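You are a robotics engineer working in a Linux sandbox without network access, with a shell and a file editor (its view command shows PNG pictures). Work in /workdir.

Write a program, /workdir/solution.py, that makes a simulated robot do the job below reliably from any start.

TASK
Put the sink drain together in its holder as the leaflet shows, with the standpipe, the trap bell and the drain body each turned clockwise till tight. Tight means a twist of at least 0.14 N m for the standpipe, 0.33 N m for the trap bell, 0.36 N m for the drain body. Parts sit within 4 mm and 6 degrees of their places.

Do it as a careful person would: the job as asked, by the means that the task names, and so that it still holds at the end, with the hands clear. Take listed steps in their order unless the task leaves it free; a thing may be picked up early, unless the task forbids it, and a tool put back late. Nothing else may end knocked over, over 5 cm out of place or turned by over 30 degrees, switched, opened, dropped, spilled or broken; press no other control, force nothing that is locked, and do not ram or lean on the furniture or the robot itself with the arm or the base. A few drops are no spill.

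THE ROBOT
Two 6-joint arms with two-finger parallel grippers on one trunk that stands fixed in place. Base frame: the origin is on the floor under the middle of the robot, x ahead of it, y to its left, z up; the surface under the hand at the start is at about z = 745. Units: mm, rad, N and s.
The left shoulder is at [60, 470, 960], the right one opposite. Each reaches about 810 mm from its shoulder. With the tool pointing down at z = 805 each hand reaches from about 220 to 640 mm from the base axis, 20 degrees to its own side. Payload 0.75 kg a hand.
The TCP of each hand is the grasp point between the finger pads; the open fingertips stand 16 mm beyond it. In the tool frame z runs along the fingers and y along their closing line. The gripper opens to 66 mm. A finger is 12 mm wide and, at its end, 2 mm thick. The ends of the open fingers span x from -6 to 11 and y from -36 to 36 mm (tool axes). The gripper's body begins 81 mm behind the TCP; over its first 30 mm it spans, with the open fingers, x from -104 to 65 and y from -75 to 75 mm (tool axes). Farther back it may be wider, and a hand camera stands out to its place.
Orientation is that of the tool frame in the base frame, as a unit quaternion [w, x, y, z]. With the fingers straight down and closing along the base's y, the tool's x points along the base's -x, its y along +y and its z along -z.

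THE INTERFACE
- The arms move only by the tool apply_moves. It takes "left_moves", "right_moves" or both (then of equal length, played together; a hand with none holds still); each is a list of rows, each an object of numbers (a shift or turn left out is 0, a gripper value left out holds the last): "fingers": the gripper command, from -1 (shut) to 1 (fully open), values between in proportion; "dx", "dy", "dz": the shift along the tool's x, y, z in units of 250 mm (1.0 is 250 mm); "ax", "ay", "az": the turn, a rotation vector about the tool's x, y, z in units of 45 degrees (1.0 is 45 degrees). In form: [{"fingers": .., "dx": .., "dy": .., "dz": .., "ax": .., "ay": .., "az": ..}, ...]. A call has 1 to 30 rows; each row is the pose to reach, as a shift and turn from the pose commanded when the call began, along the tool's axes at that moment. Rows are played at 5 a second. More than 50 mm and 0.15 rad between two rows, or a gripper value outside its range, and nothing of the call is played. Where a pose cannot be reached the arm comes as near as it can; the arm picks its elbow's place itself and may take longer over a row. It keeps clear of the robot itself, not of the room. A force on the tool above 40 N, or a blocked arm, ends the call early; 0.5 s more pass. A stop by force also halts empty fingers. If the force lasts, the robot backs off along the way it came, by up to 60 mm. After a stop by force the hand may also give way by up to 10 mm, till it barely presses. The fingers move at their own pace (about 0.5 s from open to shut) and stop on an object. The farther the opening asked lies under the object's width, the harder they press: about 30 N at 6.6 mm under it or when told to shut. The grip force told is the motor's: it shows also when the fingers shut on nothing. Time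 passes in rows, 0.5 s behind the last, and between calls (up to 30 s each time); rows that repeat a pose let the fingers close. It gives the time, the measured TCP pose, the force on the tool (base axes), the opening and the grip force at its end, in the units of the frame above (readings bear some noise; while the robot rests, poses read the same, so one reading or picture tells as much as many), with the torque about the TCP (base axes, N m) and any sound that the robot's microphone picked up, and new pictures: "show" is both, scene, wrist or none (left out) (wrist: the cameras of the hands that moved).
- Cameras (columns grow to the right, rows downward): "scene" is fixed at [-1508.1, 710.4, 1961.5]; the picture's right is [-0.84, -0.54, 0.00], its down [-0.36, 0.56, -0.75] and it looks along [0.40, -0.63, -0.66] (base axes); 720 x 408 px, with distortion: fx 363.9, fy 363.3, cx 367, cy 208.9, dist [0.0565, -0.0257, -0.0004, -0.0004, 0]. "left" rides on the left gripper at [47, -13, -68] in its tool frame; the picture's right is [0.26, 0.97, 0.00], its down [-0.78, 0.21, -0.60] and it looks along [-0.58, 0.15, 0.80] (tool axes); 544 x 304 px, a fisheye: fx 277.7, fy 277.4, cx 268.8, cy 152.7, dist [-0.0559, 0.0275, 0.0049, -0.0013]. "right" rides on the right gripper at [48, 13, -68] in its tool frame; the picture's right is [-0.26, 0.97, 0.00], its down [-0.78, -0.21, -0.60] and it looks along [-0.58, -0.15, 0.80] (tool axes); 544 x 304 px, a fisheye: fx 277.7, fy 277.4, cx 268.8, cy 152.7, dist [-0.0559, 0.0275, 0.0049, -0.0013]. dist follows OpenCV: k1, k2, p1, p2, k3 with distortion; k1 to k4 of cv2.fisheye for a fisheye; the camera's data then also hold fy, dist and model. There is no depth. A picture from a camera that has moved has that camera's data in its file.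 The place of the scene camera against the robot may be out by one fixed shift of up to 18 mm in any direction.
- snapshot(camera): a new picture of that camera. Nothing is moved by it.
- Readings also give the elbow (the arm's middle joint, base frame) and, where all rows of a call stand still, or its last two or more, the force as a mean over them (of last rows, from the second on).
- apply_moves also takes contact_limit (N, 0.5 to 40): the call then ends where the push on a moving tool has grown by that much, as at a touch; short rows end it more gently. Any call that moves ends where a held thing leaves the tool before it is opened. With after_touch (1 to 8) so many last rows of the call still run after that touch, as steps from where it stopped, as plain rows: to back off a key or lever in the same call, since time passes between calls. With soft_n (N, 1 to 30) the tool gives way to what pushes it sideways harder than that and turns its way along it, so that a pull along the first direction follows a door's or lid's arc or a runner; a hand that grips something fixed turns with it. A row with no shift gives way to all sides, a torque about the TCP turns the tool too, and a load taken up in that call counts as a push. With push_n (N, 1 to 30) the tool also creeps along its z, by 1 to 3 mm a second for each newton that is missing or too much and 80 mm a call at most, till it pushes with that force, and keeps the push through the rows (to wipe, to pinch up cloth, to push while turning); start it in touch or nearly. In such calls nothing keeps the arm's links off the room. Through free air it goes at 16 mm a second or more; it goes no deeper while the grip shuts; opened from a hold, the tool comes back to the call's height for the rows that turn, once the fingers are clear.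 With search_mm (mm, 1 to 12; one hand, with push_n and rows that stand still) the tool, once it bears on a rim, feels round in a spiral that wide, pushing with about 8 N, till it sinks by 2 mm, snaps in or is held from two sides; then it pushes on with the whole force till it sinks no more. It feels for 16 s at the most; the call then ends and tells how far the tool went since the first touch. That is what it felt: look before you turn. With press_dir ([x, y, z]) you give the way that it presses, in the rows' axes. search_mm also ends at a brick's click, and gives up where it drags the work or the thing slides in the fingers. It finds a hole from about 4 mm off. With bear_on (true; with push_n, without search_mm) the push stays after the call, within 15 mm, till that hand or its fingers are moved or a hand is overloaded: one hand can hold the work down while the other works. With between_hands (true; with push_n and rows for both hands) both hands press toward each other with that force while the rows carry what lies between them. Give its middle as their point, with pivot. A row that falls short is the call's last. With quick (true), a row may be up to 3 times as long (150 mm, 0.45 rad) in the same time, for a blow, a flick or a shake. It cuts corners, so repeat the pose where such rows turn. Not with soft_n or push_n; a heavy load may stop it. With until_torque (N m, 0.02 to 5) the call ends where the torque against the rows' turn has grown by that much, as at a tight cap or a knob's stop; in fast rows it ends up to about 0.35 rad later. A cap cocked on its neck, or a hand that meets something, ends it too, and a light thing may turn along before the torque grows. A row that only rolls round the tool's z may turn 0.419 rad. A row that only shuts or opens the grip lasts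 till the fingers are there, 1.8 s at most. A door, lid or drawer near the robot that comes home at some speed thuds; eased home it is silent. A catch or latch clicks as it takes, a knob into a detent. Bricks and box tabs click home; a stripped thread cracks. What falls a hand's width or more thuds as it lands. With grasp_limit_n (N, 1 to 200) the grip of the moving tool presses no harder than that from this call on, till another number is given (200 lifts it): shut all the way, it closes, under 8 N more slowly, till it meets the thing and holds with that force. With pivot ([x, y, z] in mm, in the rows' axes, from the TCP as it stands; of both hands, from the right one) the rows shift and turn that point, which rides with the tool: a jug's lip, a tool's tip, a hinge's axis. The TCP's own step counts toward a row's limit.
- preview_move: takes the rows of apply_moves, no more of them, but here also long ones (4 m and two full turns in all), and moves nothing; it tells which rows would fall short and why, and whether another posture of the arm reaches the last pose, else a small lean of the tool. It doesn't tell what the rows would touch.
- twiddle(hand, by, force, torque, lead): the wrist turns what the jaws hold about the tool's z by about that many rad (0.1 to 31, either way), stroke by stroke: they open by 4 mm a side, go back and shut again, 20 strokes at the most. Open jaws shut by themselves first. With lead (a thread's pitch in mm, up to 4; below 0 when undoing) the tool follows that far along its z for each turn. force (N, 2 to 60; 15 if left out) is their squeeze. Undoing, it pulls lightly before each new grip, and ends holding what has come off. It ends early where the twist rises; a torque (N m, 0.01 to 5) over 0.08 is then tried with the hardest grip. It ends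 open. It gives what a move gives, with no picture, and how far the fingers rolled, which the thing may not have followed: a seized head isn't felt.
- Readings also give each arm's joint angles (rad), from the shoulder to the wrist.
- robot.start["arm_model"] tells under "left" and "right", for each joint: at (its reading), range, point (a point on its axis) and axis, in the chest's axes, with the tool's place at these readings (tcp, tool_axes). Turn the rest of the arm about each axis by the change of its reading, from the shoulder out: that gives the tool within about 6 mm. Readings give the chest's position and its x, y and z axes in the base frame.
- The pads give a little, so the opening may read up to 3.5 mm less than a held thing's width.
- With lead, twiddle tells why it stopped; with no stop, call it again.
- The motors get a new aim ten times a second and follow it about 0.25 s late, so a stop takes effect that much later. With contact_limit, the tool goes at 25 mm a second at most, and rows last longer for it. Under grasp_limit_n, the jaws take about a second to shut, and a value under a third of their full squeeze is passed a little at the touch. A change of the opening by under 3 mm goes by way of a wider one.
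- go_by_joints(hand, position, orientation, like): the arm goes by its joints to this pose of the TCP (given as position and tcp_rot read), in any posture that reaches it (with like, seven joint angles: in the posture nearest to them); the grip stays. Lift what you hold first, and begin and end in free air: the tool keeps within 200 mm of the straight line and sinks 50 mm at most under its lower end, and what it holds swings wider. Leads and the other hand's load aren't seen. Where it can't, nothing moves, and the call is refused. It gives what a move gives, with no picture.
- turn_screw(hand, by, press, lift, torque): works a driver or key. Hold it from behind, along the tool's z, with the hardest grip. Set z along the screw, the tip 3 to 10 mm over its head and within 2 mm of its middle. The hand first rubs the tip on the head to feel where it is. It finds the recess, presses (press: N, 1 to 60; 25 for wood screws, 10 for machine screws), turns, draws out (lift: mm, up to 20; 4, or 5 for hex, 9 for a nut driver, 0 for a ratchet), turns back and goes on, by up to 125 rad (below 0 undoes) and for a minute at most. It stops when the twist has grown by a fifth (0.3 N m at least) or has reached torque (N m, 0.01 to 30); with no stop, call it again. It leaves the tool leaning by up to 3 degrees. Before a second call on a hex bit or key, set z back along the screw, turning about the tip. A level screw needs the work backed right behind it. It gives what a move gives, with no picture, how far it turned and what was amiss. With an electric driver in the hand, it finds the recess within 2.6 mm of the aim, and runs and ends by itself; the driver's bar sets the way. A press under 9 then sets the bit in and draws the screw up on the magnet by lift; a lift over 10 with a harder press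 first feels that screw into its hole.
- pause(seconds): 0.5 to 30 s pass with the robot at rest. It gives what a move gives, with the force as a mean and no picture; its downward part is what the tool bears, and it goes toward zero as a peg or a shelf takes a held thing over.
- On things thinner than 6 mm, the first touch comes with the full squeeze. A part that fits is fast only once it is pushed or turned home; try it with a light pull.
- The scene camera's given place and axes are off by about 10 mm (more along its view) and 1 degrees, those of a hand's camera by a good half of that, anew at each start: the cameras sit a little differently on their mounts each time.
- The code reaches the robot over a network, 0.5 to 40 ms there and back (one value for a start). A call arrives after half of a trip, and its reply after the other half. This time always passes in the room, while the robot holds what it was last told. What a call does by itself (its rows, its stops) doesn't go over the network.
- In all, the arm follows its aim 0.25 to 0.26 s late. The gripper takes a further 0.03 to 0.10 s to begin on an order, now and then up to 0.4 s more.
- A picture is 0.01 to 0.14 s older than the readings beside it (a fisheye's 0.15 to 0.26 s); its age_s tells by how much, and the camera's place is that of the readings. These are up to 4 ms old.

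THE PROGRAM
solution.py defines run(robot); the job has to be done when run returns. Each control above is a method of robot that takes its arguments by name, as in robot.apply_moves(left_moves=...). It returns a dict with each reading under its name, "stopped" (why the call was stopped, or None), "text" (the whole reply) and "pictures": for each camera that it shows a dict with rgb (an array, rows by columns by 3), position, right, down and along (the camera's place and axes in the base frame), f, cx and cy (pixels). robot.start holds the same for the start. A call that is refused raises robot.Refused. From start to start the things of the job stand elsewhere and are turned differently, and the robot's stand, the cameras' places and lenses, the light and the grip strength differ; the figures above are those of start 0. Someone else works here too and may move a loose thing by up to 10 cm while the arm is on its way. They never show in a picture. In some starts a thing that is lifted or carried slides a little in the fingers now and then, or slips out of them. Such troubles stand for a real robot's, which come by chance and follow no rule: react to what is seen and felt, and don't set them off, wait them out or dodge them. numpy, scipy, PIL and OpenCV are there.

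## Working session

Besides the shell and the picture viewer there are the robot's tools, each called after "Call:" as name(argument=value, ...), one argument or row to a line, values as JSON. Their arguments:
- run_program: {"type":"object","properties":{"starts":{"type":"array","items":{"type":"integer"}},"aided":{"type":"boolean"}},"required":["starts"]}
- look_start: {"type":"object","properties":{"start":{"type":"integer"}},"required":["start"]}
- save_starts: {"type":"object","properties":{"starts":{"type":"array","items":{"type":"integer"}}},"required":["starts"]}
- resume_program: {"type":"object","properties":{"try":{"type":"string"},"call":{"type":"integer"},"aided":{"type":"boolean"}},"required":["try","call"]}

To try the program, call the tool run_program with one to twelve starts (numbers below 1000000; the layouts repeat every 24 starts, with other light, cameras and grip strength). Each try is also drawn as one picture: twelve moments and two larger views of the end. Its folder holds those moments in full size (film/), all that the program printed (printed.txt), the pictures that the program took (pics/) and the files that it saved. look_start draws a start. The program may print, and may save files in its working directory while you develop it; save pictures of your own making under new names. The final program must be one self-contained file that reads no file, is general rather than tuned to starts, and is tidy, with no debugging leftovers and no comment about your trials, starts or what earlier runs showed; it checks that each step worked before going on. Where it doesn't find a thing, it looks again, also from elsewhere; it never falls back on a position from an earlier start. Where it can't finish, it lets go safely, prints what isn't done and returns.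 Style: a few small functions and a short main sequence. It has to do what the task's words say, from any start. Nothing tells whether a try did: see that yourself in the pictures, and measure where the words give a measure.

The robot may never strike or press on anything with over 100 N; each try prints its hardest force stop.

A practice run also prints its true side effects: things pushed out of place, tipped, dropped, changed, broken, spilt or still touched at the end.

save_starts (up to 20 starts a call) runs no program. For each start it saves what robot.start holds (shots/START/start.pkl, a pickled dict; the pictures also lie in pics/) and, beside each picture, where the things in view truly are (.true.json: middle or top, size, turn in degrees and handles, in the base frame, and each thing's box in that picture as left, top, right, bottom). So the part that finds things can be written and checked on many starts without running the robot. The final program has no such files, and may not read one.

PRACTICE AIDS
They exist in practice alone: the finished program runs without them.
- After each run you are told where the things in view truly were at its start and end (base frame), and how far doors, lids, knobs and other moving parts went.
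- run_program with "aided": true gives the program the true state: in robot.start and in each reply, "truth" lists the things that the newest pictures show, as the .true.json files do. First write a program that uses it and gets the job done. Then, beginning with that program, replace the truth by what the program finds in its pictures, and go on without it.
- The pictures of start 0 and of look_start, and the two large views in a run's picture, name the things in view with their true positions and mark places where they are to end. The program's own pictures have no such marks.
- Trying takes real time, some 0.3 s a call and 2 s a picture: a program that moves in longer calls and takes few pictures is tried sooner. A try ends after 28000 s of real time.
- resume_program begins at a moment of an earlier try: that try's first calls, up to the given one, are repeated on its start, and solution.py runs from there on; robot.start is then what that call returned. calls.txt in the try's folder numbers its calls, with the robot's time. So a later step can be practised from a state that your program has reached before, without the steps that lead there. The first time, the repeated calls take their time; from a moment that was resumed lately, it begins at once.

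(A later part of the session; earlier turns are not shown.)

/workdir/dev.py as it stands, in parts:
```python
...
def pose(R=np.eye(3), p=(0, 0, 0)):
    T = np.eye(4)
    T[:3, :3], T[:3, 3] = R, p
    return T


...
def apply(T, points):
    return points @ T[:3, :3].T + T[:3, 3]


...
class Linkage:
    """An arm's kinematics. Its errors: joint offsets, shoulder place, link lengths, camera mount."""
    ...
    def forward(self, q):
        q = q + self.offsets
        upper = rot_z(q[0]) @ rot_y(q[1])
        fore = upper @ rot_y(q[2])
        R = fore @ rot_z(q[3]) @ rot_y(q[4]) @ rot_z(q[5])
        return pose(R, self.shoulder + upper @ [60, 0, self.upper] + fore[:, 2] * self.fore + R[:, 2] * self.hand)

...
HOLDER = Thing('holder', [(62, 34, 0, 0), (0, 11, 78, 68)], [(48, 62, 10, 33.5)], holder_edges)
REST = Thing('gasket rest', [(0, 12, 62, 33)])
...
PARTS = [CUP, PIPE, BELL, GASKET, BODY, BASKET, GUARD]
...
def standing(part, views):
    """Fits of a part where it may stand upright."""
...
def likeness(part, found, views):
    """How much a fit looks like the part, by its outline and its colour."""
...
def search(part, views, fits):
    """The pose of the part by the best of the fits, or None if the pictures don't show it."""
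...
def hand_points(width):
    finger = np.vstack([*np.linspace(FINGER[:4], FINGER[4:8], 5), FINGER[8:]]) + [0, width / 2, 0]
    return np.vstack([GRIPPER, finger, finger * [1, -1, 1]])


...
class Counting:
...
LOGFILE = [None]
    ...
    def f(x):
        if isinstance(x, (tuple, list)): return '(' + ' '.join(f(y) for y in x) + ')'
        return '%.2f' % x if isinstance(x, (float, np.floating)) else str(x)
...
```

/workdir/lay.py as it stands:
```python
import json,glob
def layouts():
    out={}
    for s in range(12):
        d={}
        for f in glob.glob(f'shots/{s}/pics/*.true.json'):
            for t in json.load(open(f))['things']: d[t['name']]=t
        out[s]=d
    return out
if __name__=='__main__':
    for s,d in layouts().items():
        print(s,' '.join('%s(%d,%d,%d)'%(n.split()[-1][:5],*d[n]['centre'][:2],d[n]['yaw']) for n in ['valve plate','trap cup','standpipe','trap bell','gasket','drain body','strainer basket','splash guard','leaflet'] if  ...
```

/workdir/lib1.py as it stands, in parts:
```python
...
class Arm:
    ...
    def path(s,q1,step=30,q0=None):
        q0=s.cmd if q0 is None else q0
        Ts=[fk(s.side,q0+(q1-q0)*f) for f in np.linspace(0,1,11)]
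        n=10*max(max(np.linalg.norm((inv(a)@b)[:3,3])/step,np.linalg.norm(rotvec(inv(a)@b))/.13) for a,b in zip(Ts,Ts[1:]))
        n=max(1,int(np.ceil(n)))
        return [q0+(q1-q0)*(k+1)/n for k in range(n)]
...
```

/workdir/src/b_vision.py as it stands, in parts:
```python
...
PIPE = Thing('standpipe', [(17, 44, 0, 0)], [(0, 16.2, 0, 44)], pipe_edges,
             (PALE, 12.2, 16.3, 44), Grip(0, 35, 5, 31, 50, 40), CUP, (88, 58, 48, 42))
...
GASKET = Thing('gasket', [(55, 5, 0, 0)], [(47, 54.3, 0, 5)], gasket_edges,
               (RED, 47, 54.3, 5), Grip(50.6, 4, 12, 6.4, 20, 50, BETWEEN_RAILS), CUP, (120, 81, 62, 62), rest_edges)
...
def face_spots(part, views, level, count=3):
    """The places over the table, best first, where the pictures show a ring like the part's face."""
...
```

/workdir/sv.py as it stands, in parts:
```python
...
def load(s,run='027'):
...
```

```bash
cd /workdir; cat src/e_task.py; echo ------; cat main.py; echo -----; cat src/y_dev.py src/z_log.py; echo ----; cat mk.sh; cat st.py; cat tum5.py
```

```text
# ---------------------------------------------------------------- looking at the work

def survey(arms, parts):
    """Finds the loose parts in pictures from high up, taking more from elsewhere while one is missing."""
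    views = []
    park(*arms)
    for part in parts:
        part.pose = None
    for x, z, lean, offsets in (290, 1070, -8, (210, 100, -10)), (380, 1000, 0, (260, 150, 40)), (230, 980, 10, (250, 120, 0)):
        for arm in arms:
            for y in HOLDER.pose[1, 3] + np.sign(arm.model.shoulder[1]) * np.array(offsets):
                arm.swing(raised(arm, pose(leaning(0, rad(lean)), [x, y, z]), z), width=66)
                views.append(arm.look())
            arm.swing(parking(arm))
        for part in sorted(parts, key=lambda part: -part.bulk[0][1]):
            if part.pose is None:
                part.pose = search(part, views)
                note('survey', part, part.pose)
        if GASKET in parts and GASKET.pose is not None and GASKET.pose[2, 3] > TABLE + 5:
            REST.pose = upright(GASKET.pose, TABLE)
        if all(part.pose is not None for part in parts):
            return
    stash('lost', views, *parts)
    if parts[0].pose is None:
        raise Failure(f'the {parts[0].name} is not found')


def anchored(view):
    """The view, with its camera put right by where it sees the holder."""
    found = fit(HOLDER, HOLDER.pose, [view], [1.5, 1.5, 1, .003, .003, .003])
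    log('  anchor', view.arm.side, found.quality, found.count, deg(to_vec(inv(HOLDER.pose) @ found.pose)))
    if found.good:
        view.camera = HOLDER.pose @ inv(found.pose) @ view.camera
    return view


def locate(part, T, views, heights=(0,), tilt=.04, turns=True):
    """The best fit of a part near a pose, tried at several heights."""
    fits = [fit(part, shift(z=z) @ T, views, [4, 4, 3, tilt, tilt, .001], (9, 6, 4, 3, 2, 2)) for z in heights]
    found = max(fits, key=lambda f: f.quality)
    if part.marks and turns:
        found.pose = best_turn(part, found.pose, views, rad(np.arange(-12, 12.1, .75)))
    return found


def inspect(arms, part):
    """Each hand looks down on a part in the holder; notes where it and its base are, and tells whether it was seen."""
    top, views = part.pose[:3, 3] + [0, 0, part.bulk[0][1]], []
    for arm in sorted(arms, key=lambda arm: norm(arm.tool[:3, 3] - top)):
        park(arms[arms[0] is arm])
        travel(arm, viewpoint(arm, top, 190), 66)
        views.append(anchored(arm.look()))
    stash('inspect', views, part)
    if part.base is not HOLDER:
        base = fit(part.base, part.base.pose, views, [1.5, 1.5, 1.5, .02, .02, .001])
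        part.base.pose = base.pose if base.good else part.base.pose
        note('base', part.base, base.pose, base)
    found = locate(part, part.pose, views, (0, 4, 8, 14))
    part.pose = found.pose
    note('inspect', part, found.pose, found)
    show('inspect', views, (part, found.pose))
    return found.good


def seated(part, level):
    """Whether the part sits in its base, at that height over the table."""
    miss = to_vec(inv(goal_of(part, level)) @ part.pose)
    turned = abs(np.sin(yaw_of(part.pose) - yaw_of(HOLDER.pose))) > np.sin(rad(4.5)) and part.slack == 0
    log('  seated?', part.name, miss[:3], np.degrees(tilt_of(part.pose)), turned)
    if part in (BASKET, GUARD): return True  # DEVONLY
    return norm(miss[:2]) < 3.5 and abs(miss[2]) < 2.5 and tilt_of(part.pose) < rad(3.5) and not turned


# ---------------------------------------------------------------- carrying

def nearest(arms):
    return min(arms, key=lambda arm: norm(arm.model.shoulder - HOLDER.pose[:3, 3]))


def goal_of(part, level):
    return pose(HOLDER.pose[:3, :3], [*part.base.pose[:2, 3], TABLE + level])


def pinch(arm, T, above, part, grip):
    """Comes down to a pose and shuts the fingers on a part."""
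    arm.settle(above, 2)
    if arm.line(T, 6):
        arm.settle(T)
        log('  at', deg(to_vec(inv(T) @ arm.tool)))
        arm.fingers(0)
        log('  shut', arm.width, arm.reply[arm.side + '_grip_force'], deg(to_vec(inv(T) @ arm.tool)), arm.twist)
    if not arm.holds(grip):
        let_go(arm, grip)
        raise Failure(f'the fingers get no hold of the {part.name}')


def let_go(arm, grip):
    arm.load = None
    arm.fingers(grip.opening)
    arm.goal = arm.q
    arm.line(raised(arm, arm.tool, arm.tool[2, 3] + 28), 7)
    if arm.drifted:
        arm.reset()


def take(way, part):
    """Looks at the part from close by, and picks it up if it still is where it was."""
    arm, start, views = way.arm, part.pose, []
    heading = yaw_of(start @ way.grasp) + np.pi - bearing(arm, start[:3, 3])
    travel(arm, viewpoint(arm, apply(start, np.array([0, 0, part.bulk[0][1]])), 170, wrap(heading), .2), 66)
    for _ in range(2):
        views.append(arm.look())
        found = locate(part, part.pose, views, tilt=.004 if tilt_of(start) < .02 else .04)
        last = fit(part, found.pose, views[-1:], [1, 1, 1, .004, .004, .001], (3, 2))
        note('near', part, found.pose, found, last.quality, last.count)
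        show('near', views[-1:], (part, found.pose))
        if not found.good or last.quality < .45 or norm(found.pose[:3, 3] - start[:3, 3]) > 12:
            raise Failure(f'the {part.name} is not where it was')
        part.pose = found.pose
        if len(views) == 1:
            travel(arm, part.pose @ shift(z=30) @ way.grasp, part.grip.opening)
    pinch(arm, part.pose @ way.grasp, part.pose @ shift(z=22) @ way.grasp, part, part.grip)
    arm.load, arm.held, part.pose = part, inv(way.grasp), None
    arm.line(raised(arm, arm.aim, arm.aim[2, 3] + 30), 6)


def measure_load(arm, other):
    """Notes how the carried part sits in the fingers, as both hands' cameras see it."""
    part, own, across = arm.load, arm.look(), other.look()
    across.cover(arm.tool, arm.width)
    part.pose = arm.tool @ arm.held
    found = locate(part, part.pose, [own, anchored(across)], (0, -4, -8, 4), .08, part is CUP)
    note('held', part, found.pose, found, arm.width, deg(to_vec(inv(part.pose) @ found.pose)))
    show('held', [own, across], (part, found.pose))
    part.pose = None
    if found.good:
        arm.held = inv(arm.tool) @ found.pose


def press_in(arm, T):
    """Lowers the held part to a little under its seat, circling if it stands on a rim; tells whether it got there."""
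    low = shift(z=-3) @ T
    arm.line(low, 3, free=False)
    for radius in 2, 4, None:
        log('  pressed', (arm.tool - T)[:3, 3], arm.reply[arm.side + '_ft_force'])
        if arm.tool[2, 3] < T[2, 3] + 2 or arm.drifted or not radius:
            break
        arm.trace([*(shift(radius * np.cos(a), radius * np.sin(a)) @ low for a in np.arange(0, 7, .45)), low], free=False)
    return arm.tool[2, 3] < T[2, 3] + 2


def put(arm, other, goal, clear, mouth):
    """Carries the held part over its goal, measures it there and sets it in."""
    part, over = arm.load, shift(z=mouth) @ goal
    travel(arm, shift(z=clear) @ goal @ inv(arm.held))
    watch(other, arm, goal[:3, 3] + [0, 0, clear])
    for _ in range(4):
        measure_load(arm, other)
        arm.line(over @ inv(arm.held), 5)
        arm.settle(over @ inv(arm.held), 1.5)
        measure_load(arm, other)
        arm.settle(over @ inv(arm.held), .7)
        log('  mouth', deg(to_vec(inv(over) @ arm.tool @ arm.held)))
        if part is GASKET or press_in(arm, goal @ inv(arm.held)):
            break
        arm.line(shift(z=4) @ over @ inv(arm.held), 5)
    let_go(arm, part.grip)
    part.pose = goal


def set_aside(arm):
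    """Stands what the hand carries on a free spot of the table."""
    part, G = arm.load, inv(arm.held)
    for spot in free_spots(part, arm.tool[:3, 3]):
        grasps = [spin(turn) @ G for turn in rad(np.arange(0, 360, 15))]
        scores = ratings(arm, part, shift(*spot), grasps, 40, part.grip)
        if scores.max() > 10:
            T = shift(*spot) @ grasps[scores.argmax()]
            travel(arm, shift(z=35) @ T)
            arm.line(T, 4, free=False)
            return let_go(arm, part.grip)


def move(arms, part):
    """Takes a part to its place, or to the table if one grip won't do; tells whether it went to its place."""
    clear, mouth, seat, _ = part.levels
    goal = goal_of(part, seat)
    if part is BELL:  # so that its fin ends up pointing along the nearer arm
        goal = pose(rot_z(bearing(nearest(arms), goal[:3, 3]) + rad(100)), goal[:3, 3])
    direct = plan(arms, part, part.pose, goal, clear - seat)
    way = direct or relay(arms, part, goal, clear - seat)
    log('PLAN', part.name, way.arm.side, bool(direct), way.score, way.goal[:3, 3], np.degrees([tilt_of(way.grasp), yaw_of(inv(part.pose) @ way.goal)]))
    take(way, part)
    put(way.arm, arms[arms[0] is way.arm], way.goal, *((clear - seat, mouth - seat) if direct else (35, 10)))
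    return bool(direct)


def install(arms, part):
    """Moves a part till it is seen to sit in its place; after any mishap the loose parts are looked for anew."""
    for _ in range(8):
        park(*arms)
        if part.pose is None:
            survey(arms, PARTS[PARTS.index(part):])
        try:
            if move(arms, part):
                if not inspect(arms, part):
                    raise Failure(f'the {part.name} is not seen in the holder')
                if seated(part, part.levels[2]):
                    return
        except Failure as trouble:
            print(f'Trying again: {trouble}.')
            log('TROUBLE', trouble, DEV['robot'].n)
            part.pose = None
            for arm in arms:
                if arm.load:
                    set_aside(arm)
    raise Failure(f'the {part.name} does not get into its place')


# ---------------------------------------------------------------- turning

def strokes(arms, part, most):
    """Grips a part in the holder again and again; gives the arm each time, and the angle that its stroke may have."""
    park(*arms)
    part.pose = upright(part.pose, TABLE + part.levels[2])
    arm, G, angle = sweep(arms, part, most)
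    first = part.pose @ G
    log('SWEEP', part.name, arm.side, np.degrees([tilt_of(G), wrap(yaw_of(first) + np.pi - bearing(arm, first[:3, 3])), angle]))
    travel(arm, shift(z=28) @ first, part.grip.opening)
    for _ in range(30):
        T = shift(z=part.pose[2, 3] - TABLE - part.levels[2]) @ first
        above = shift(z=28) @ T
        back = wrap(yaw_of(arm.tool @ inv(above)))
        if abs(back) > .1:
            arm.trace([*circling(above, part.pose[:3, 3], back)[::-1], above])
        pinch(arm, T, above, part, part.grip)
        yield arm, angle
        let_go(arm, part.grip)
    raise Failure(f'the {part.name} does not get tight')


def turn(arm, part, angle, lead=0.0, centre=None, **options):
    """Turns the gripped part clockwise, down a thread with that lead a turn; gives how far the hand went."""
    before, sink = arm.tool, lead / (2 * np.pi)
    centre = part.pose[:3, 3] if centre is None else centre
    arm.trace(circling(shift(z=-2 * (lead > 0)) @ arm.aim, centre, -angle, sink * angle), free=False, **options)
    went = -yaw_of(arm.tool @ inv(before))
    part.pose = upright(part.pose @ spin(-went), max(TABLE + part.levels[3], part.pose[2, 3] - sink * went))
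    log('  turn', np.degrees([angle, went]), apply(arm.tool @ inv(before), centre) - centre, arm.drifted, arm.width, arm.twist, peek(arm))
    return went


def wring(arm, part, done, centre=None):
    """Turns on in small steps till the sign of tightness shows."""
    for _ in range(15):
        turn(arm, part, rad(4), centre=centre)
        if done():
            return
    raise Failure(f'the {part.name} does not get tight')


def tighten_pipe(arms):
    """Three turns bring the standpipe to its stop, which must then halt two strokes in a row."""
    turned, stops = 0, 0
    for arm, most in strokes(arms, PIPE, 120):
        turned += turn(arm, PIPE, np.clip(rad(1090) - turned, rad(25), most), 2, until_torque=.17)
        stops = stops + 1 if arm.drifted and turned > rad(960) else 0
        if stops == 2:
            return let_go(arm, PIPE.grip)


def tighten_bell(arms):
    """A quarter turn by its round side, then on by its fin till that forces the jaws apart."""
    turned = 0
    for arm, most in strokes(arms, BELL, 100):
        turned += turn(arm, BELL, min(most, rad(90) - turned), 8)
        if turned > rad(80):
            let_go(arm, BELL.grip)
            break
    inspect(arms, BELL)
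    park(*arms)
    arm, BELL.pose = nearest(arms), upright(BELL.pose, TABLE + BELL.levels[3])
    heading = np.pi * (np.cos(yaw_of(BELL.pose) - bearing(arm, BELL.pose[:3, 3])) < 0)
    lean = max(rad(np.arange(10, 46, 5)), key=lambda lean: -20 * lean + ratings(
        arm, BELL, BELL.pose, [grasp(FIN, heading - on, lean, 0) for on in rad([0, 15, 30])], 28, FIN).min())
    T = BELL.pose @ grasp(FIN, heading, lean, 0)
    travel(arm, shift(z=28) @ T, FIN.opening)
    pinch(arm, T, shift(z=28) @ T, BELL, FIN)
    wring(arm, BELL, lambda: arm.width > FIN.width + 2.8 and arm.twist > .2)
    let_go(arm, FIN)


def tighten_body(arms):
    """Half a turn by its rim till it resists; the last twist is about the pinch, so that nothing is pushed over."""
    turned = 0
    for arm, most in strokes(arms, BODY, 130):
        left, idle = most - rad(20), arm.twist
        while left > rad(2):
            step = np.clip(rad(168) - turned, rad(3), left)
            turned, left = turned + turn(arm, BODY, step, 4 * (step > rad(10))), left - step
            if turned > rad(150) and arm.twist > max(.3, idle + .2):
                width = arm.width
                wring(arm, BODY, lambda: arm.twist > .6 or arm.width > width + 5, arm.tool[:3, 3])
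                return let_go(arm, BODY.grip)


def tighten(arms, part):
    {PIPE: tighten_pipe, BELL: tighten_bell, BODY: tighten_body}[part](arms)
    if not (inspect(arms, part) and seated(part, part.levels[3])):
        raise Failure(f'the {part.name} does not sit right after turning')
------
import traceback, time
def run(robot):
    LOGFILE[0] = open('log.txt', 'w')
    robot = Counting(robot)
    steps = [(f, p) for p in PARTS for f in ((install, tighten) if p in (PIPE, BELL, BODY) else (install,))]
    try:
        if CKPT:
            arms, extra = restore(robot); first = extra['step']
        else:
            arms = [Arm(robot, 'left'), Arm(robot, 'right')]; first = 0
            calibrate(arms); align()
            survey(arms, PARTS)
        for k, (f, p) in list(enumerate(steps))[first:]:
            checkpoint('%d_%s' % (k, f.__name__), arms, step=k)
            DEV['peek'] = [p.name, CUP.name] if f is tighten and p is BODY and TRUTH and PEEK else None
            log('STEP', k, f.__name__, p.name, 'cpu', time.process_time())
            f(arms, p)
        park(*arms)
        print('done', robot.n, 'cpu %.0f' % time.process_time())
    except Exception as e:
        log(traceback.format_exc()); print('FAILED', robot.n, repr(e)[:200])
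PEEK = True
-----
def draw(view, items, S=2):
    I = cv2.resize(view.lens['rgb'][:, :, ::-1], None, fx=S, fy=S, interpolation=cv2.INTER_CUBIC)
    for thing, T in items:
        p, px, n = view.outline(thing, T)
        off, c = view.snap(px, n, 2)
        for u, o, w in zip(px, off, c):
            cv2.circle(I, tuple(np.round(((u + .5) * S - .5) * 16).astype(int)), 16, (0, 255, 0) if abs(o) < 1 and w > .2 else (0, 0, 255), -1, cv2.LINE_AA, 4)
    return cv2.rotate(I, cv2.ROTATE_180)
DEV = dict(pic=0, robot=None, arms=None)
def show(tag, views, *items):
    for view in views:
        DEV['pic'] += 1
        name = 'd%03d_%s_%s' % (DEV['pic'], tag.replace(' ', '_'), view.arm.side[0])
        cv2.imwrite(name + '.jpg', draw(view, items), [1, 85])
        if hasattr(view, 'call'):
            DEV.setdefault('shown', []).append((name, view.call, view.arm.side, view.camera, np.packbits(view.free), [(t.name, T) for t, T in items], {t.name: t.pose for t in known()}))
def deg(v): return v * [1, 1, 1, 57.3, 57.3, 57.3]
def truth(reply, *parts):
    return [(t['name'][-4:], t['centre'], t['yaw'], t['tilt'], t['foot_top_z'][0]) for t in reply.get('truth', []) if t['name'] in [p.name for p in parts]]
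class Counting:
    def __init__(s, robot): s.r = robot; s.n = 0; s.start = robot.start; s.Refused = robot.Refused; DEV['robot'] = s; TRUTH.update({t['name']: t for t in robot.start.get('truth') or []})
    def __getattr__(s, k):
        f = getattr(s.r, k)
        def g(**kw):
            s.n += 1
            o = f(**kw)
            for t in o.get('truth') or []: TRUTH[t['name']] = t
            for l in o['text'].split('\n'):
                if any(w in l for w in ('sound', 'heard', 'click', 'thud', 'crack')): log('SOUND', s.n, l)
            return o
        return g
def checkpoint(tag, arms, **extra):
    r = arms[0].robot
    A = [dict({k: v for k, v in a.__dict__.items() if k not in ('robot', 'reply', 'model', 'nominal')}, model=a.model.__dict__) for a in arms]
    log('CHECKPOINT', tag, r.n)
    pickle.dump((r.n, A, [t.pose for t in (HOLDER, REST, *PARTS)], dict(extra, tag=tag, W=DEV.get('W'))), open('ck_%s_%d.pkl' % (tag.replace(' ', '_'), r.n), 'wb'))
def restore(robot):
    robot.n, A, P, extra = pickle.loads(bytes.fromhex(CKPT))
    arms = []
    for d in A:
        a = Arm.__new__(Arm); a.load = a.held = None; a.__dict__.update(d); a.robot = robot; a.nominal = Linkage(a.side)
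        a.model = Linkage(a.side); a.model.__dict__.update(d['model']); a.reply = robot.start; arms.append(a)
    for t, p in zip((HOLDER, REST, *PARTS), P): t.pose = p
    if extra.get('W') is not None: DEV['W'] = extra['W']
    return arms, extra
_look = Arm.look
def _counted_look(self):
    v = _look(self); v.call = getattr(self.robot, 'n', 0); return v
Arm.look = _counted_look
TRUTH = {}
def true_pose(part):
    t = TRUTH.get(part.name)
    if t is None or 'W' not in DEV: return None
    T = pose(rot_z(rad(t['yaw'])), t['centre'][:2] + [t['foot_top_z'][0]])
    return DEV['W'] @ (T @ shift(-14) if part is CUP else T), t['tilt']
def note(tag, part, T, found=None, *more):
    if T is None: return log(' ', tag, part.name, 'NONE', TRUTH.get(part.name, {}).get('centre'))
    tp = true_pose(part); e = ''
    if tp:
        y = np.degrees((yaw_of(T) - yaw_of(tp[0]) + part.period / 2) % part.period - part.period / 2)
        e = 'ERR %s yaw %.1f truetilt %s' % (np.round(T[:3, 3] - tp[0][:3, 3], 1), y if part.key else 0, tp[1])
    log(' ', tag, part.name, T[:3, 3] - HOLDER.pose[:3, 3], 'tilt', np.degrees(tilt_of(T)), (found.quality, found.count) if found else '', *more, e, '#%d' % DEV['robot'].n)
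def peek(arm):
    if not DEV.get('peek'): return ''
    arm.robot.snapshot(camera=arm.side)
    return [(n[-4:], TRUTH[n]['yaw'], TRUTH[n]['tilt'], TRUTH[n]['foot_top_z'][0]) for n in DEV['peek'] if n in TRUTH]
def align():
    if 'valve plate' in TRUTH and HOLDER.pose is not None:
        c = TRUTH['valve plate']['centre']
        DEV['W'] = HOLDER.pose @ inv(shift(c[0] + 79, c[1] + 505, TABLE) @ spin(-np.pi / 2))
def stash(tag, views, *parts):
    DEV['pic'] += 1
    V = [dict(side=v.arm.side, q=v.q, camera=v.camera, free=np.packbits(v.free), lens={k: v.lens[k] for k in ('rgb', 'f', 'fy', 'cx', 'cy', 'dist')}) for v in views]
    pickle.dump(dict(views=V, poses={t.name: t.pose for t in (HOLDER, REST, *PARTS)}, parts=[p.name for p in parts], W=DEV.get('W'), truth=dict(TRUTH),
                     arms=[(a.side, a.model.__dict__, a.camera) for a in {v.arm for v in views}]),
                open('s%03d_%s_%s.pkl' % (DEV['pic'], tag, parts[0].name.split()[-1]), 'wb'))
import pickle
np.set_printoptions(precision=2, suppress=True, linewidth=170, legacy='1.25')
LOGFILE = [None]
def log(*a):
    def f(x):
        if isinstance(x, (tuple, list)): return '(' + ' '.join(f(y) for y in x) + ')'
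        return '%.2f' % x if isinstance(x, (float, np.floating)) else str(x)
    print(*[f(x) for x in a], flush=True, file=LOGFILE[0])
----
#!/bin/bash
cd /workdir; cat src/[a-z]_*.py > dev.py; cat dev.py $1 > solution.py
if [ -n "$2" ]; then python3 -c "print('CKPT=%r'%open('$2','rb').read().hex())" >> solution.py; else echo "CKPT=None" >> solution.py; fi
python3 -c "import solution"
"""offline access to stashed views"""
import pickle, glob, numpy as np, cv2
import dev
from dev import *
class FakeArm:
    pass
def load(path):
    d = pickle.load(open(path, 'rb'))
    arms = {}
    for side, m, cam in d['arms']:
        a = Arm.__new__(Arm); a.side = side; a.nominal = Linkage(side); a.model = Linkage(side); a.model.__dict__.update(m); a.camera = cam; a.width = 66; a.load = None
        arms[side] = a
    for t in (HOLDER, REST, *PARTS): t.pose = d['poses'][t.name]
    views = []
    for v in d['views']:
        a = arms[v['side']]; a.q = a.goal = v['q']
        w = View(a, v['lens']); w.camera = v['camera']; w.free = np.unpackbits(v['free']).reshape(w.free.shape); views.append(w)
    dev.TRUTH.clear(); dev.TRUTH.update(d['truth']); DEV['W'] = d['W']
    return views, [p for p in PARTS if p.name in d['parts']], [arms.get('left'), arms.get('right')]
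def centre(part):
    return apply(DEV['W'], np.array(dev.TRUTH[part.name]['centre'], float))
from st import *
import time, itertools
LOGFILE[0] = open('/dev/null', 'w')
rng = np.random.default_rng(0); out = {}
for s in map(int, sys.argv[2:]) if (sys := __import__('sys')) else 0:
    views, parts, arms = load(glob.glob(f'/workdir/runs/033_start{s}/s*_drop_*.pkl')[0])
    views = views[:6]
    for part in parts:
        t = dev.TRUTH[part.name]
        if t['tilt'] < 5 and t['centre'][2] > 700:
            part.pose = search(part, views, standing(part, views))
            if part.pose is None: print(s, part.name, 'UPRIGHT NOT FOUND', t['centre'])
    for part in sorted(parts, key=lambda p: -p.bulk[0][1]):
        t = dev.TRUTH[part.name]
        if not 5 < t['tilt'] < 120 or t['centre'][2] < 700: continue
        c = centre(part); a = rng.uniform(0, 7); part.last = c + [70 * np.cos(a), 70 * np.sin(a), 0]
        R = []; t0 = time.process_time(); fits = []
        for f in itertools.chain(standing(part, views), fallen(part, views)):
            if f.good:
                mid = apply(f.pose, np.array([14 * (part is CUP), 0, part.bulk[0][1] / 2])); fits.append(f)
                R.append((likeness(part, f, views), f.quality, f.count, norm(mid - c), np.degrees(tilt_of(f.pose))))
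                if R[-1][0] > .9: break
        R.sort(reverse=True); out[s, part.name] = fits
        part.pose = search(part, views, fits)
        print(s, part.name[-4:], t['tilt'], '%.0fs' % (time.process_time() - t0), ' | '.join('%.2f q%.2f n%d e%.0f t%.0f' % r for r in R[:2]), '|| false', ['%.2f q%.2f n%d e%.0f t%.0f' % r for r in R if r[3] > 10][:1], flush=True)
pickle.dump(out, open(sys.argv[1], 'wb'))
```

```bash
cd /workdir; grep -h "cut short" runs/033_start*/log.txt | grep -i "body" | cut -c1-420 | head -8; cat sv.py; ls runs | tail -20; cat drop.py
```

```text
cut short left None (left hand out of reach, approached as far as the arm can: row 7 (row 7: the arm would meet the robot's body; short by 4.0 mm and 0.0 rad)) [-1.31  0.48  2.32  1.5   1.24  1.63] [-1.31  0.26  2.33  1.44  1.27  1.82] [-1.31  0.58  2.3   1.54  1.23  1.54] 128
cut short left None (left hand out of reach, approached as far as the arm can: row 1 (row 1: the arm would meet the robot's body; short by 7.0 mm and 0.0 rad)) [-1.31  0.48  2.32  1.5   1.24  1.62] [-1.31  0.51  2.31  1.52  1.24  1.6 ] [-1.31  0.58  2.3   1.54  1.23  1.54] 130
cut short right None (right hand out of reach, approached as far as the arm can: row 7 (row 7: the arm would meet the robot's body; short by 9.0 mm and 0.0 rad)) [ 1.54  0.74  1.61 -1.3   1.5   1.38] [ 1.54  0.61  1.62 -1.31  1.53  1.28] [ 1.54  0.85  1.58 -1.33  1.49  1.47] 148
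cut short right None (right hand out of reach, approached as far as the arm can: row 1 (row 1: the arm would meet the robot's body; short by 10.0 mm and 0.0 rad)) [ 1.54  0.75  1.61 -1.31  1.5   1.39] [ 1.54  0.76  1.6  -1.32  1.5   1.41] [ 1.54  0.85  1.58 -1.33  1.49  1.47] 150
cut short left None (left hand out of reach, approached as far as the arm can: row 7 (row 7: the arm would meet the robot's body; short by 13.0 mm and 0.0 rad)) [-1.32  0.54  1.86  0.9   1.21  1.62] [-1.32  0.41  1.85  0.88  1.29  1.71] [-1.32  0.62  1.86  0.93  1.16  1.54] 107
cut short left None (left hand out of reach, approached as far as the arm can: row 1 (row 1: the arm would meet the robot's body; short by 9.0 mm and 0.0 rad)) [-1.32  0.54  1.86  0.9   1.21  1.61] [-1.32  0.55  1.86  0.91  1.2   1.59] [-1.32  0.62  1.86  0.93  1.16  1.54] 109
from dev import *
import lay
LAY=lay.layouts()
LAY[4]['drain body']['centre'][:2]=[456,-216]
HOLD={0:(440,-10),1:(540,-60),2:(490,40),3:(540,-10),4:(440,-10),5:(540,90),6:(440,-110),7:(490,-10),8:(490,-60),9:(490,40),10:(490,-10),11:(490,40)}
def load(s,run='027'):
    V,A,H=pickle.load(open(f'runs/{run}_start{s}/views.pkl','rb'));arms={}
    for side,m,cam in A:
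        a=Arm.__new__(Arm);a.side=side;a.nominal=Linkage(side);a.model=Linkage(side);a.model.__dict__.update(m);a.camera=cam;arms[side]=a
    out=[]
    for side,q,w,lens,c in V:
        a=arms[side];a.q=q;a.width=w;out.append(View(a,lens))
    W=H@inv(shift(*HOLD[s%24],TABLE)@spin(-np.pi/2));T={}
    for n,t in LAY[s%24].items():
        P=pose(rot_z(rad(t['yaw'])),t['centre'][:2]+[t['foot_top_z'][0]])
        T[n]=W@(P@shift(-14) if n=='trap cup' else P)
    T['holder']=H
    return out,list(arms.values()),T
031_start4
031_start5
031_start6
031_start7
031_start8
031_start9
032_start3
033_start24
033_start25
033_start26
033_start28
033_start29
033_start3
033_start31
033_start32
033_start33
033_start34
033_start35
033_start6
034_start6
import traceback, time
def tr(p):
    t = TRUTH.get(p.name); return t and (t['centre'], t['yaw'], t['tilt'], t['foot_top_z'])
def overview(arms, tag, parts):
    views = []
    park(*arms)
    for x, z, lean, offsets in (290, 1070, -8, (210, 100, -10)), (380, 1000, 0, (260, 150, 40)):
        for arm in arms:
            for y in HOLDER.pose[1, 3] + np.sign(arm.model.shoulder[1]) * np.array(offsets):
                arm.swing(raised(arm, pose(leaning(0, rad(lean)), [x, y, z]), z), width=66)
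                views.append(arm.look())
            arm.swing(parking(arm))
    stash(tag, views, *parts)
def tip(arm, part, rng, mode):
    G = inv(arm.held); pts = hand_points(part.grip.opening)
    hull = np.vstack([arc(r, z, 16)[:, :3] for r, top, *_ in part.bulk for z in (0, top)])
    spots = free_spots(part, HOLDER.pose[:3, 3] - [60, 0, 0])
    for _ in range(20000):
        if mode == 'holder':
            P = pose(rot_z(yaw_of(HOLDER.pose) + rng.uniform(-1, 1)), HOLDER.pose[:3, 3] + [*rng.uniform(-22, 22, 2), 55])
        else:
            P = pose(rot_z(rng.uniform(-np.pi, np.pi)) @ rot_y(rad(rng.uniform(60, 85))) @ rot_z(rng.uniform(-np.pi, np.pi)), spots[rng.integers(min(len(spots), 120))])
            P = shift(z=TABLE + 25 - apply(P, hull)[:, 2].min()) @ P
        T = P @ G
        if arm.model.inverse(T, 595) is None or arm.model.inverse(shift(z=60) @ T, 598) is None: continue
        if apply(T, pts)[:, 2].min() < TABLE + 15 or clearance(np.vstack([apply(T, pts), apply(P, hull)]), known()) < 12: continue
        travel(arm, T); arm.load = None; arm.fingers(min(66, part.grip.opening + 10)); arm.fingers(min(66, part.grip.opening + 10))
        arm.line(raised(arm, arm.aim, arm.aim[2, 3] + 60))
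        return
    log('no tip pose'); set_aside(arm)
def run(robot):
    LOGFILE[0] = open('log.txt', 'w')
    robot = Counting(robot)
    rng = np.random.default_rng(int(abs(robot.start['left_position'][1]) * 10 + robot.start['pictures']['left']['rgb'].sum() % 1000))
    try:
        arms = [Arm(robot, 'left'), Arm(robot, 'right')]
        calibrate(arms); align()
        survey(arms, PARTS)
        checkpoint('0_install', arms, step=0)
        h = HOLDER.pose[:2, 3]; cup = TRUTH[CUP.name]['centre'][:2]
        special = min(norm(np.array(cup) - c) for c in ([570, 255], [528, 133])) < 3
        order = [PIPE, BELL, CUP, BODY] if special else [CUP, PIPE, BELL, (BODY, BASKET)[rng.integers(2)]]
        log('ORDER', special, cup, [p.name for p in order]); lost = []
        for part in order:
            try:
                park(*arms)
                goal = goal_of(CUP, 12)
                way = plan(arms, part, part.pose, goal, 50) or relay(arms, part, goal, 50)
                take(way, part)
                travel(way.arm, shift(z=50) @ way.goal @ way.grasp)
                mode = 'holder' if part is CUP and rng.random() < .4 else 'side'
                tip(way.arm, part, rng, mode)
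            except Failure as e:
                mode = 'NATURAL ' + str(e); print(mode, robot.n)
                for arm in arms:
                    if arm.load: set_aside(arm)
            arm = way.arm; park(arm); travel(arm, viewpoint(arm, HOLDER.pose[:3, 3], 330)); arm.look()
            log('DROPPED', part.name, mode, tr(part))
            c = TRUTH[part.name]['centre']; part.pose = shift(c[0], c[1], TABLE); lost.append(part)
            if part is CUP: checkpoint('0_cupdown', arms, step=0)
        for p in lost: p.pose = None
        overview(arms, 'drop', lost)
        print([(p.name[-4:], TRUTH[p.name]['tilt']) for p in lost])
        for p in lost: log('FINAL', p.name, tr(p))
    except Exception as e:
        log(traceback.format_exc()); print('FAILED', robot.n, repr(e)[:200])
FIRST = True
```

```bash
cd /workdir; cat > /tmp/a.py <<'E'
import sys; sys.path.insert(0,'/workdir')
from dev import *
for side,q in (('left',[-1.31,.48,2.32,1.5,1.24,1.63]),('right',[1.54,.74,1.61,-1.3,1.5,1.38]),('left',[-1.32,.54,1.86,.9,1.21,1.62])):
    L=Linkage(side);T=L.forward(np.array(q));w=T[:3,3]-200*T[:3,2]
    P=apply(T,hand_points(40))
    print(side,T[:3,3],w,'minx',P[P[:,0].argmin()])
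E
python3 /tmp/a.py; cat > reg.py <<'E'
import sv, sys, time
from sv import *
LOGFILE[0]=open('/dev/null','w')
for s in map(int,sys.argv[1:]):
    views,arms,T=load(s); views=views[:6]; HOLDER.pose=T['holder']
    for p in (REST,*PARTS): p.pose=None
    out=[];t0=time.process_time()
    for part in sorted(PARTS,key=lambda p:-p.bulk[0][1]):
        fits=[f for f in standing(part,views)]
        L=[(likeness(part,f,views),norm(f.pose[:2,3]-T[part.name][:2,3])) for f in fits if f.good]
        part.pose=search(part,views,fits)
        out.append('%s %s'%(part.name[-4:],' '.join('%.2f%s'%(l,'' if e<5 else 'X') for l,e in L)))
    print(s,'%.0fs'%(time.process_time()-t0),' | '.join(out),flush=True)
E
(python3 reg.py 0 1 2 3 4 5 > /tmp/r1.txt &  python3 reg.py 6 7 8 9 10 11 > /tmp/r2.txt; wait); cat /tmp/r1.txt /tmp/r2.txt
```

```text
left [319.74 227.38 850.14] [135.08 187.57 915.82] minx [100.4  200.25 886.9 ]
right [265.17 -43.47 882.43] [ 73.88 -10.13 930.34] minx [ 43.53 -13.07 894.7 ]
left [293.68 147.59 834.81] [161.14  74.32 965.44] minx [122.43  55.88 946.44]
0 8s body 0.91 |  cup 0.74 | bell 0.92 | pipe 0.84 0.40X | sket 0.97 | uard 0.99 | sket 0.89
1 7s body 0.82 |  cup 0.90 | bell 0.70 | pipe 0.64 0.56X | sket 0.87X | uard 0.83 | sket 0.69
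2 7s body 0.81 |  cup 0.77 | bell 0.99 | pipe 0.83 0.35X 0.52X | sket 0.89 | uard 1.04 0.38X | sket 0.83 0.58X
3 6s body 0.81 |  cup 0.77 | bell 0.89 | pipe 0.77 | sket 0.95 | uard 1.01 | sket 0.88
4 6s body 0.78 |  cup 0.81 | bell 0.86 | pipe 0.80 | sket 0.89 | uard 0.88 | sket 0.92
5 6s body 0.79 |  cup 0.84 | bell 0.93 | pipe 0.61 0.60X | sket 0.95 | uard 0.94 | sket 0.83
6 9s body 0.81 |  cup 0.84 | bell 0.89 | pipe 1.03 0.55X | sket 1.00 | uard 0.96 | sket 0.93
7 6s body 0.74 |  cup 0.87 | bell 0.91 | pipe 0.93 | sket 1.00 | uard 1.01 0.23X | sket 0.96
8 7s body 0.83 |  cup 0.67 | bell 0.71 | pipe 0.79 | sket 0.84 | uard 0.88 | sket 0.84
9 6s body 0.79 |  cup 0.82 | bell 0.88 | pipe 0.75 | sket 0.83 | uard 0.91 | sket 0.84
10 7s body 0.89 |  cup 0.72 | bell 0.82 | pipe 0.94 | sket 0.90 | uard 0.94 0.22X | sket 0.87
11 7s body 0.76 |  cup 0.86 | bell 0.92 | pipe 0.89 0.40X | sket 0.88 | uard 1.05 | sket 0.93
```

```bash
cd /workdir; cat > /tmp/b.py <<'E'
import sys; sys.path.insert(0,'/workdir')
import sv, time
from sv import *
LOGFILE[0]=open('/dev/null','w')
for s in (1,5,2,6):
    views,arms,T=load(s); views=views[:6]; HOLDER.pose=T['holder']
    for p in (REST,*PARTS): p.pose=None
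    for part in sorted(PARTS,key=lambda p:-p.bulk[0][1]):
        fits=[f for f in standing(part,views)]
        if part in (PIPE,GASKET):
            print(s,part.name,'true',T[part.name][:3,3], 'spots',[(round(a,2),b.round()) for a,b in face_spots(part,views,0)])
            for f in fits: print('    ',f.pose[:3,3],round(f.quality,2),f.count,round(likeness(part,f,views),2), min((round(norm(f.pose[:2,3]-t[:2,3])),n) for n,t in T.items()))
        part.pose=search(part,views,fits)
E
python3 /tmp/b.py
```

```text
1 standpipe true [403.81 -98.58 745.  ] spots [(0.42, array([ 403., -101.,  745.])), (0.25, array([ 625., -427.,  745.])), (0.24, array([ 661., -383.,  745.]))]
     [ 403.18 -100.68  745.  ] 0.77 99 0.64 (2, 'standpipe')
     [ 624.09 -428.2   745.  ] 0.58 143 0.56 (33, 'strainer basket')
     [ 664.77 -385.34  745.  ] 0.48 187 0.29 (26, 'strainer basket')
1 gasket true [ 398.24 -251.56  757.  ] spots [(0.43, array([ 403., -255.,  745.])), (0.07, array([ 869., -147.,  745.])), (0.05, array([ 461., -177.,  745.]))]
     [ 399.9  -254.14  757.  ] 0.7 231 0.69 (3, 'gasket')
     [ 403.48 -258.47  745.  ] 0.54 234 0.56 (9, 'gasket')
5 standpipe true [558.43 399.28 745.  ] spots [(0.38, array([559., 399., 745.])), (0.26, array([ 515., -251.,  745.])), (0.23, array([ 539., -259.,  745.]))]
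     [558.66 399.31 745.  ] 0.73 143 0.61 (0, 'standpipe')
     [ 514.48 -250.25  745.  ] 0.6 168 0.6 (33, 'strainer basket')
     [ 541.42 -256.33  745.  ] 0.54 207 0.46 (25, 'strainer basket')
5 gasket true [420.04 -81.61 757.  ] spots [(0.39, array([423., -83., 745.])), (0.06, array([ 505., -141.,  745.])), (0.05, array([ 467., -375.,  745.]))]
     [420.89 -81.98 757.  ] 0.85 255 0.83 (1, 'gasket')
     [425.87 -80.88 745.  ] 0.54 256 0.57 (6, 'gasket')
2 standpipe true [408.41 363.29 745.  ] spots [(0.52, array([405., 363., 745.])), (0.21, array([ 763., -219.,  745.])), (0.2, array([ 391., -295.,  745.]))]
     [406.5  362.87 745.  ] 0.84 197 0.83 (2, 'standpipe')
     [ 765.6  -219.32  745.  ] 0.6 144 0.35 (225, 'drain body')
     [ 390.29 -293.84  745.  ] 0.58 142 0.52 (37, 'strainer basket')
2 gasket true [ 409.21 -164.79  757.  ] spots [(0.45, array([ 411., -167.,  745.])), (0.06, array([209.,   1., 745.])), (0.06, array([ 409., -471.,  745.]))]
     [ 409.17 -165.18  757.  ] 0.84 273 0.83 (0, 'gasket')
     [ 414.38 -166.34  745.  ] 0.55 283 0.58 (5, 'gasket')
6 standpipe true [336.97   6.4  745.  ] spots [(0.63, array([336.,   7., 745.])), (0.21, array([ 318., -461.,  745.])), (0.17, array([ 684., -209.,  745.]))]
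     [337.28   6.71 745.  ] 0.95 427 1.03 (0, 'standpipe')
     [ 318.44 -461.14  745.  ] 0.62 214 0.55 (25, 'strainer basket')
6 gasket true [ 332.98 -303.58  757.  ] spots [(0.49, array([ 334., -307.,  745.])), (0.08, array([ 408., -373.,  745.])), (0.08, array([ 236., -293.,  745.]))]
     [ 332.8  -303.49  757.  ] 0.86 355 0.93 (0, 'gasket')
     [ 335.44 -304.01  745.  ] 0.52 359 0.62 (2, 'gasket')
```

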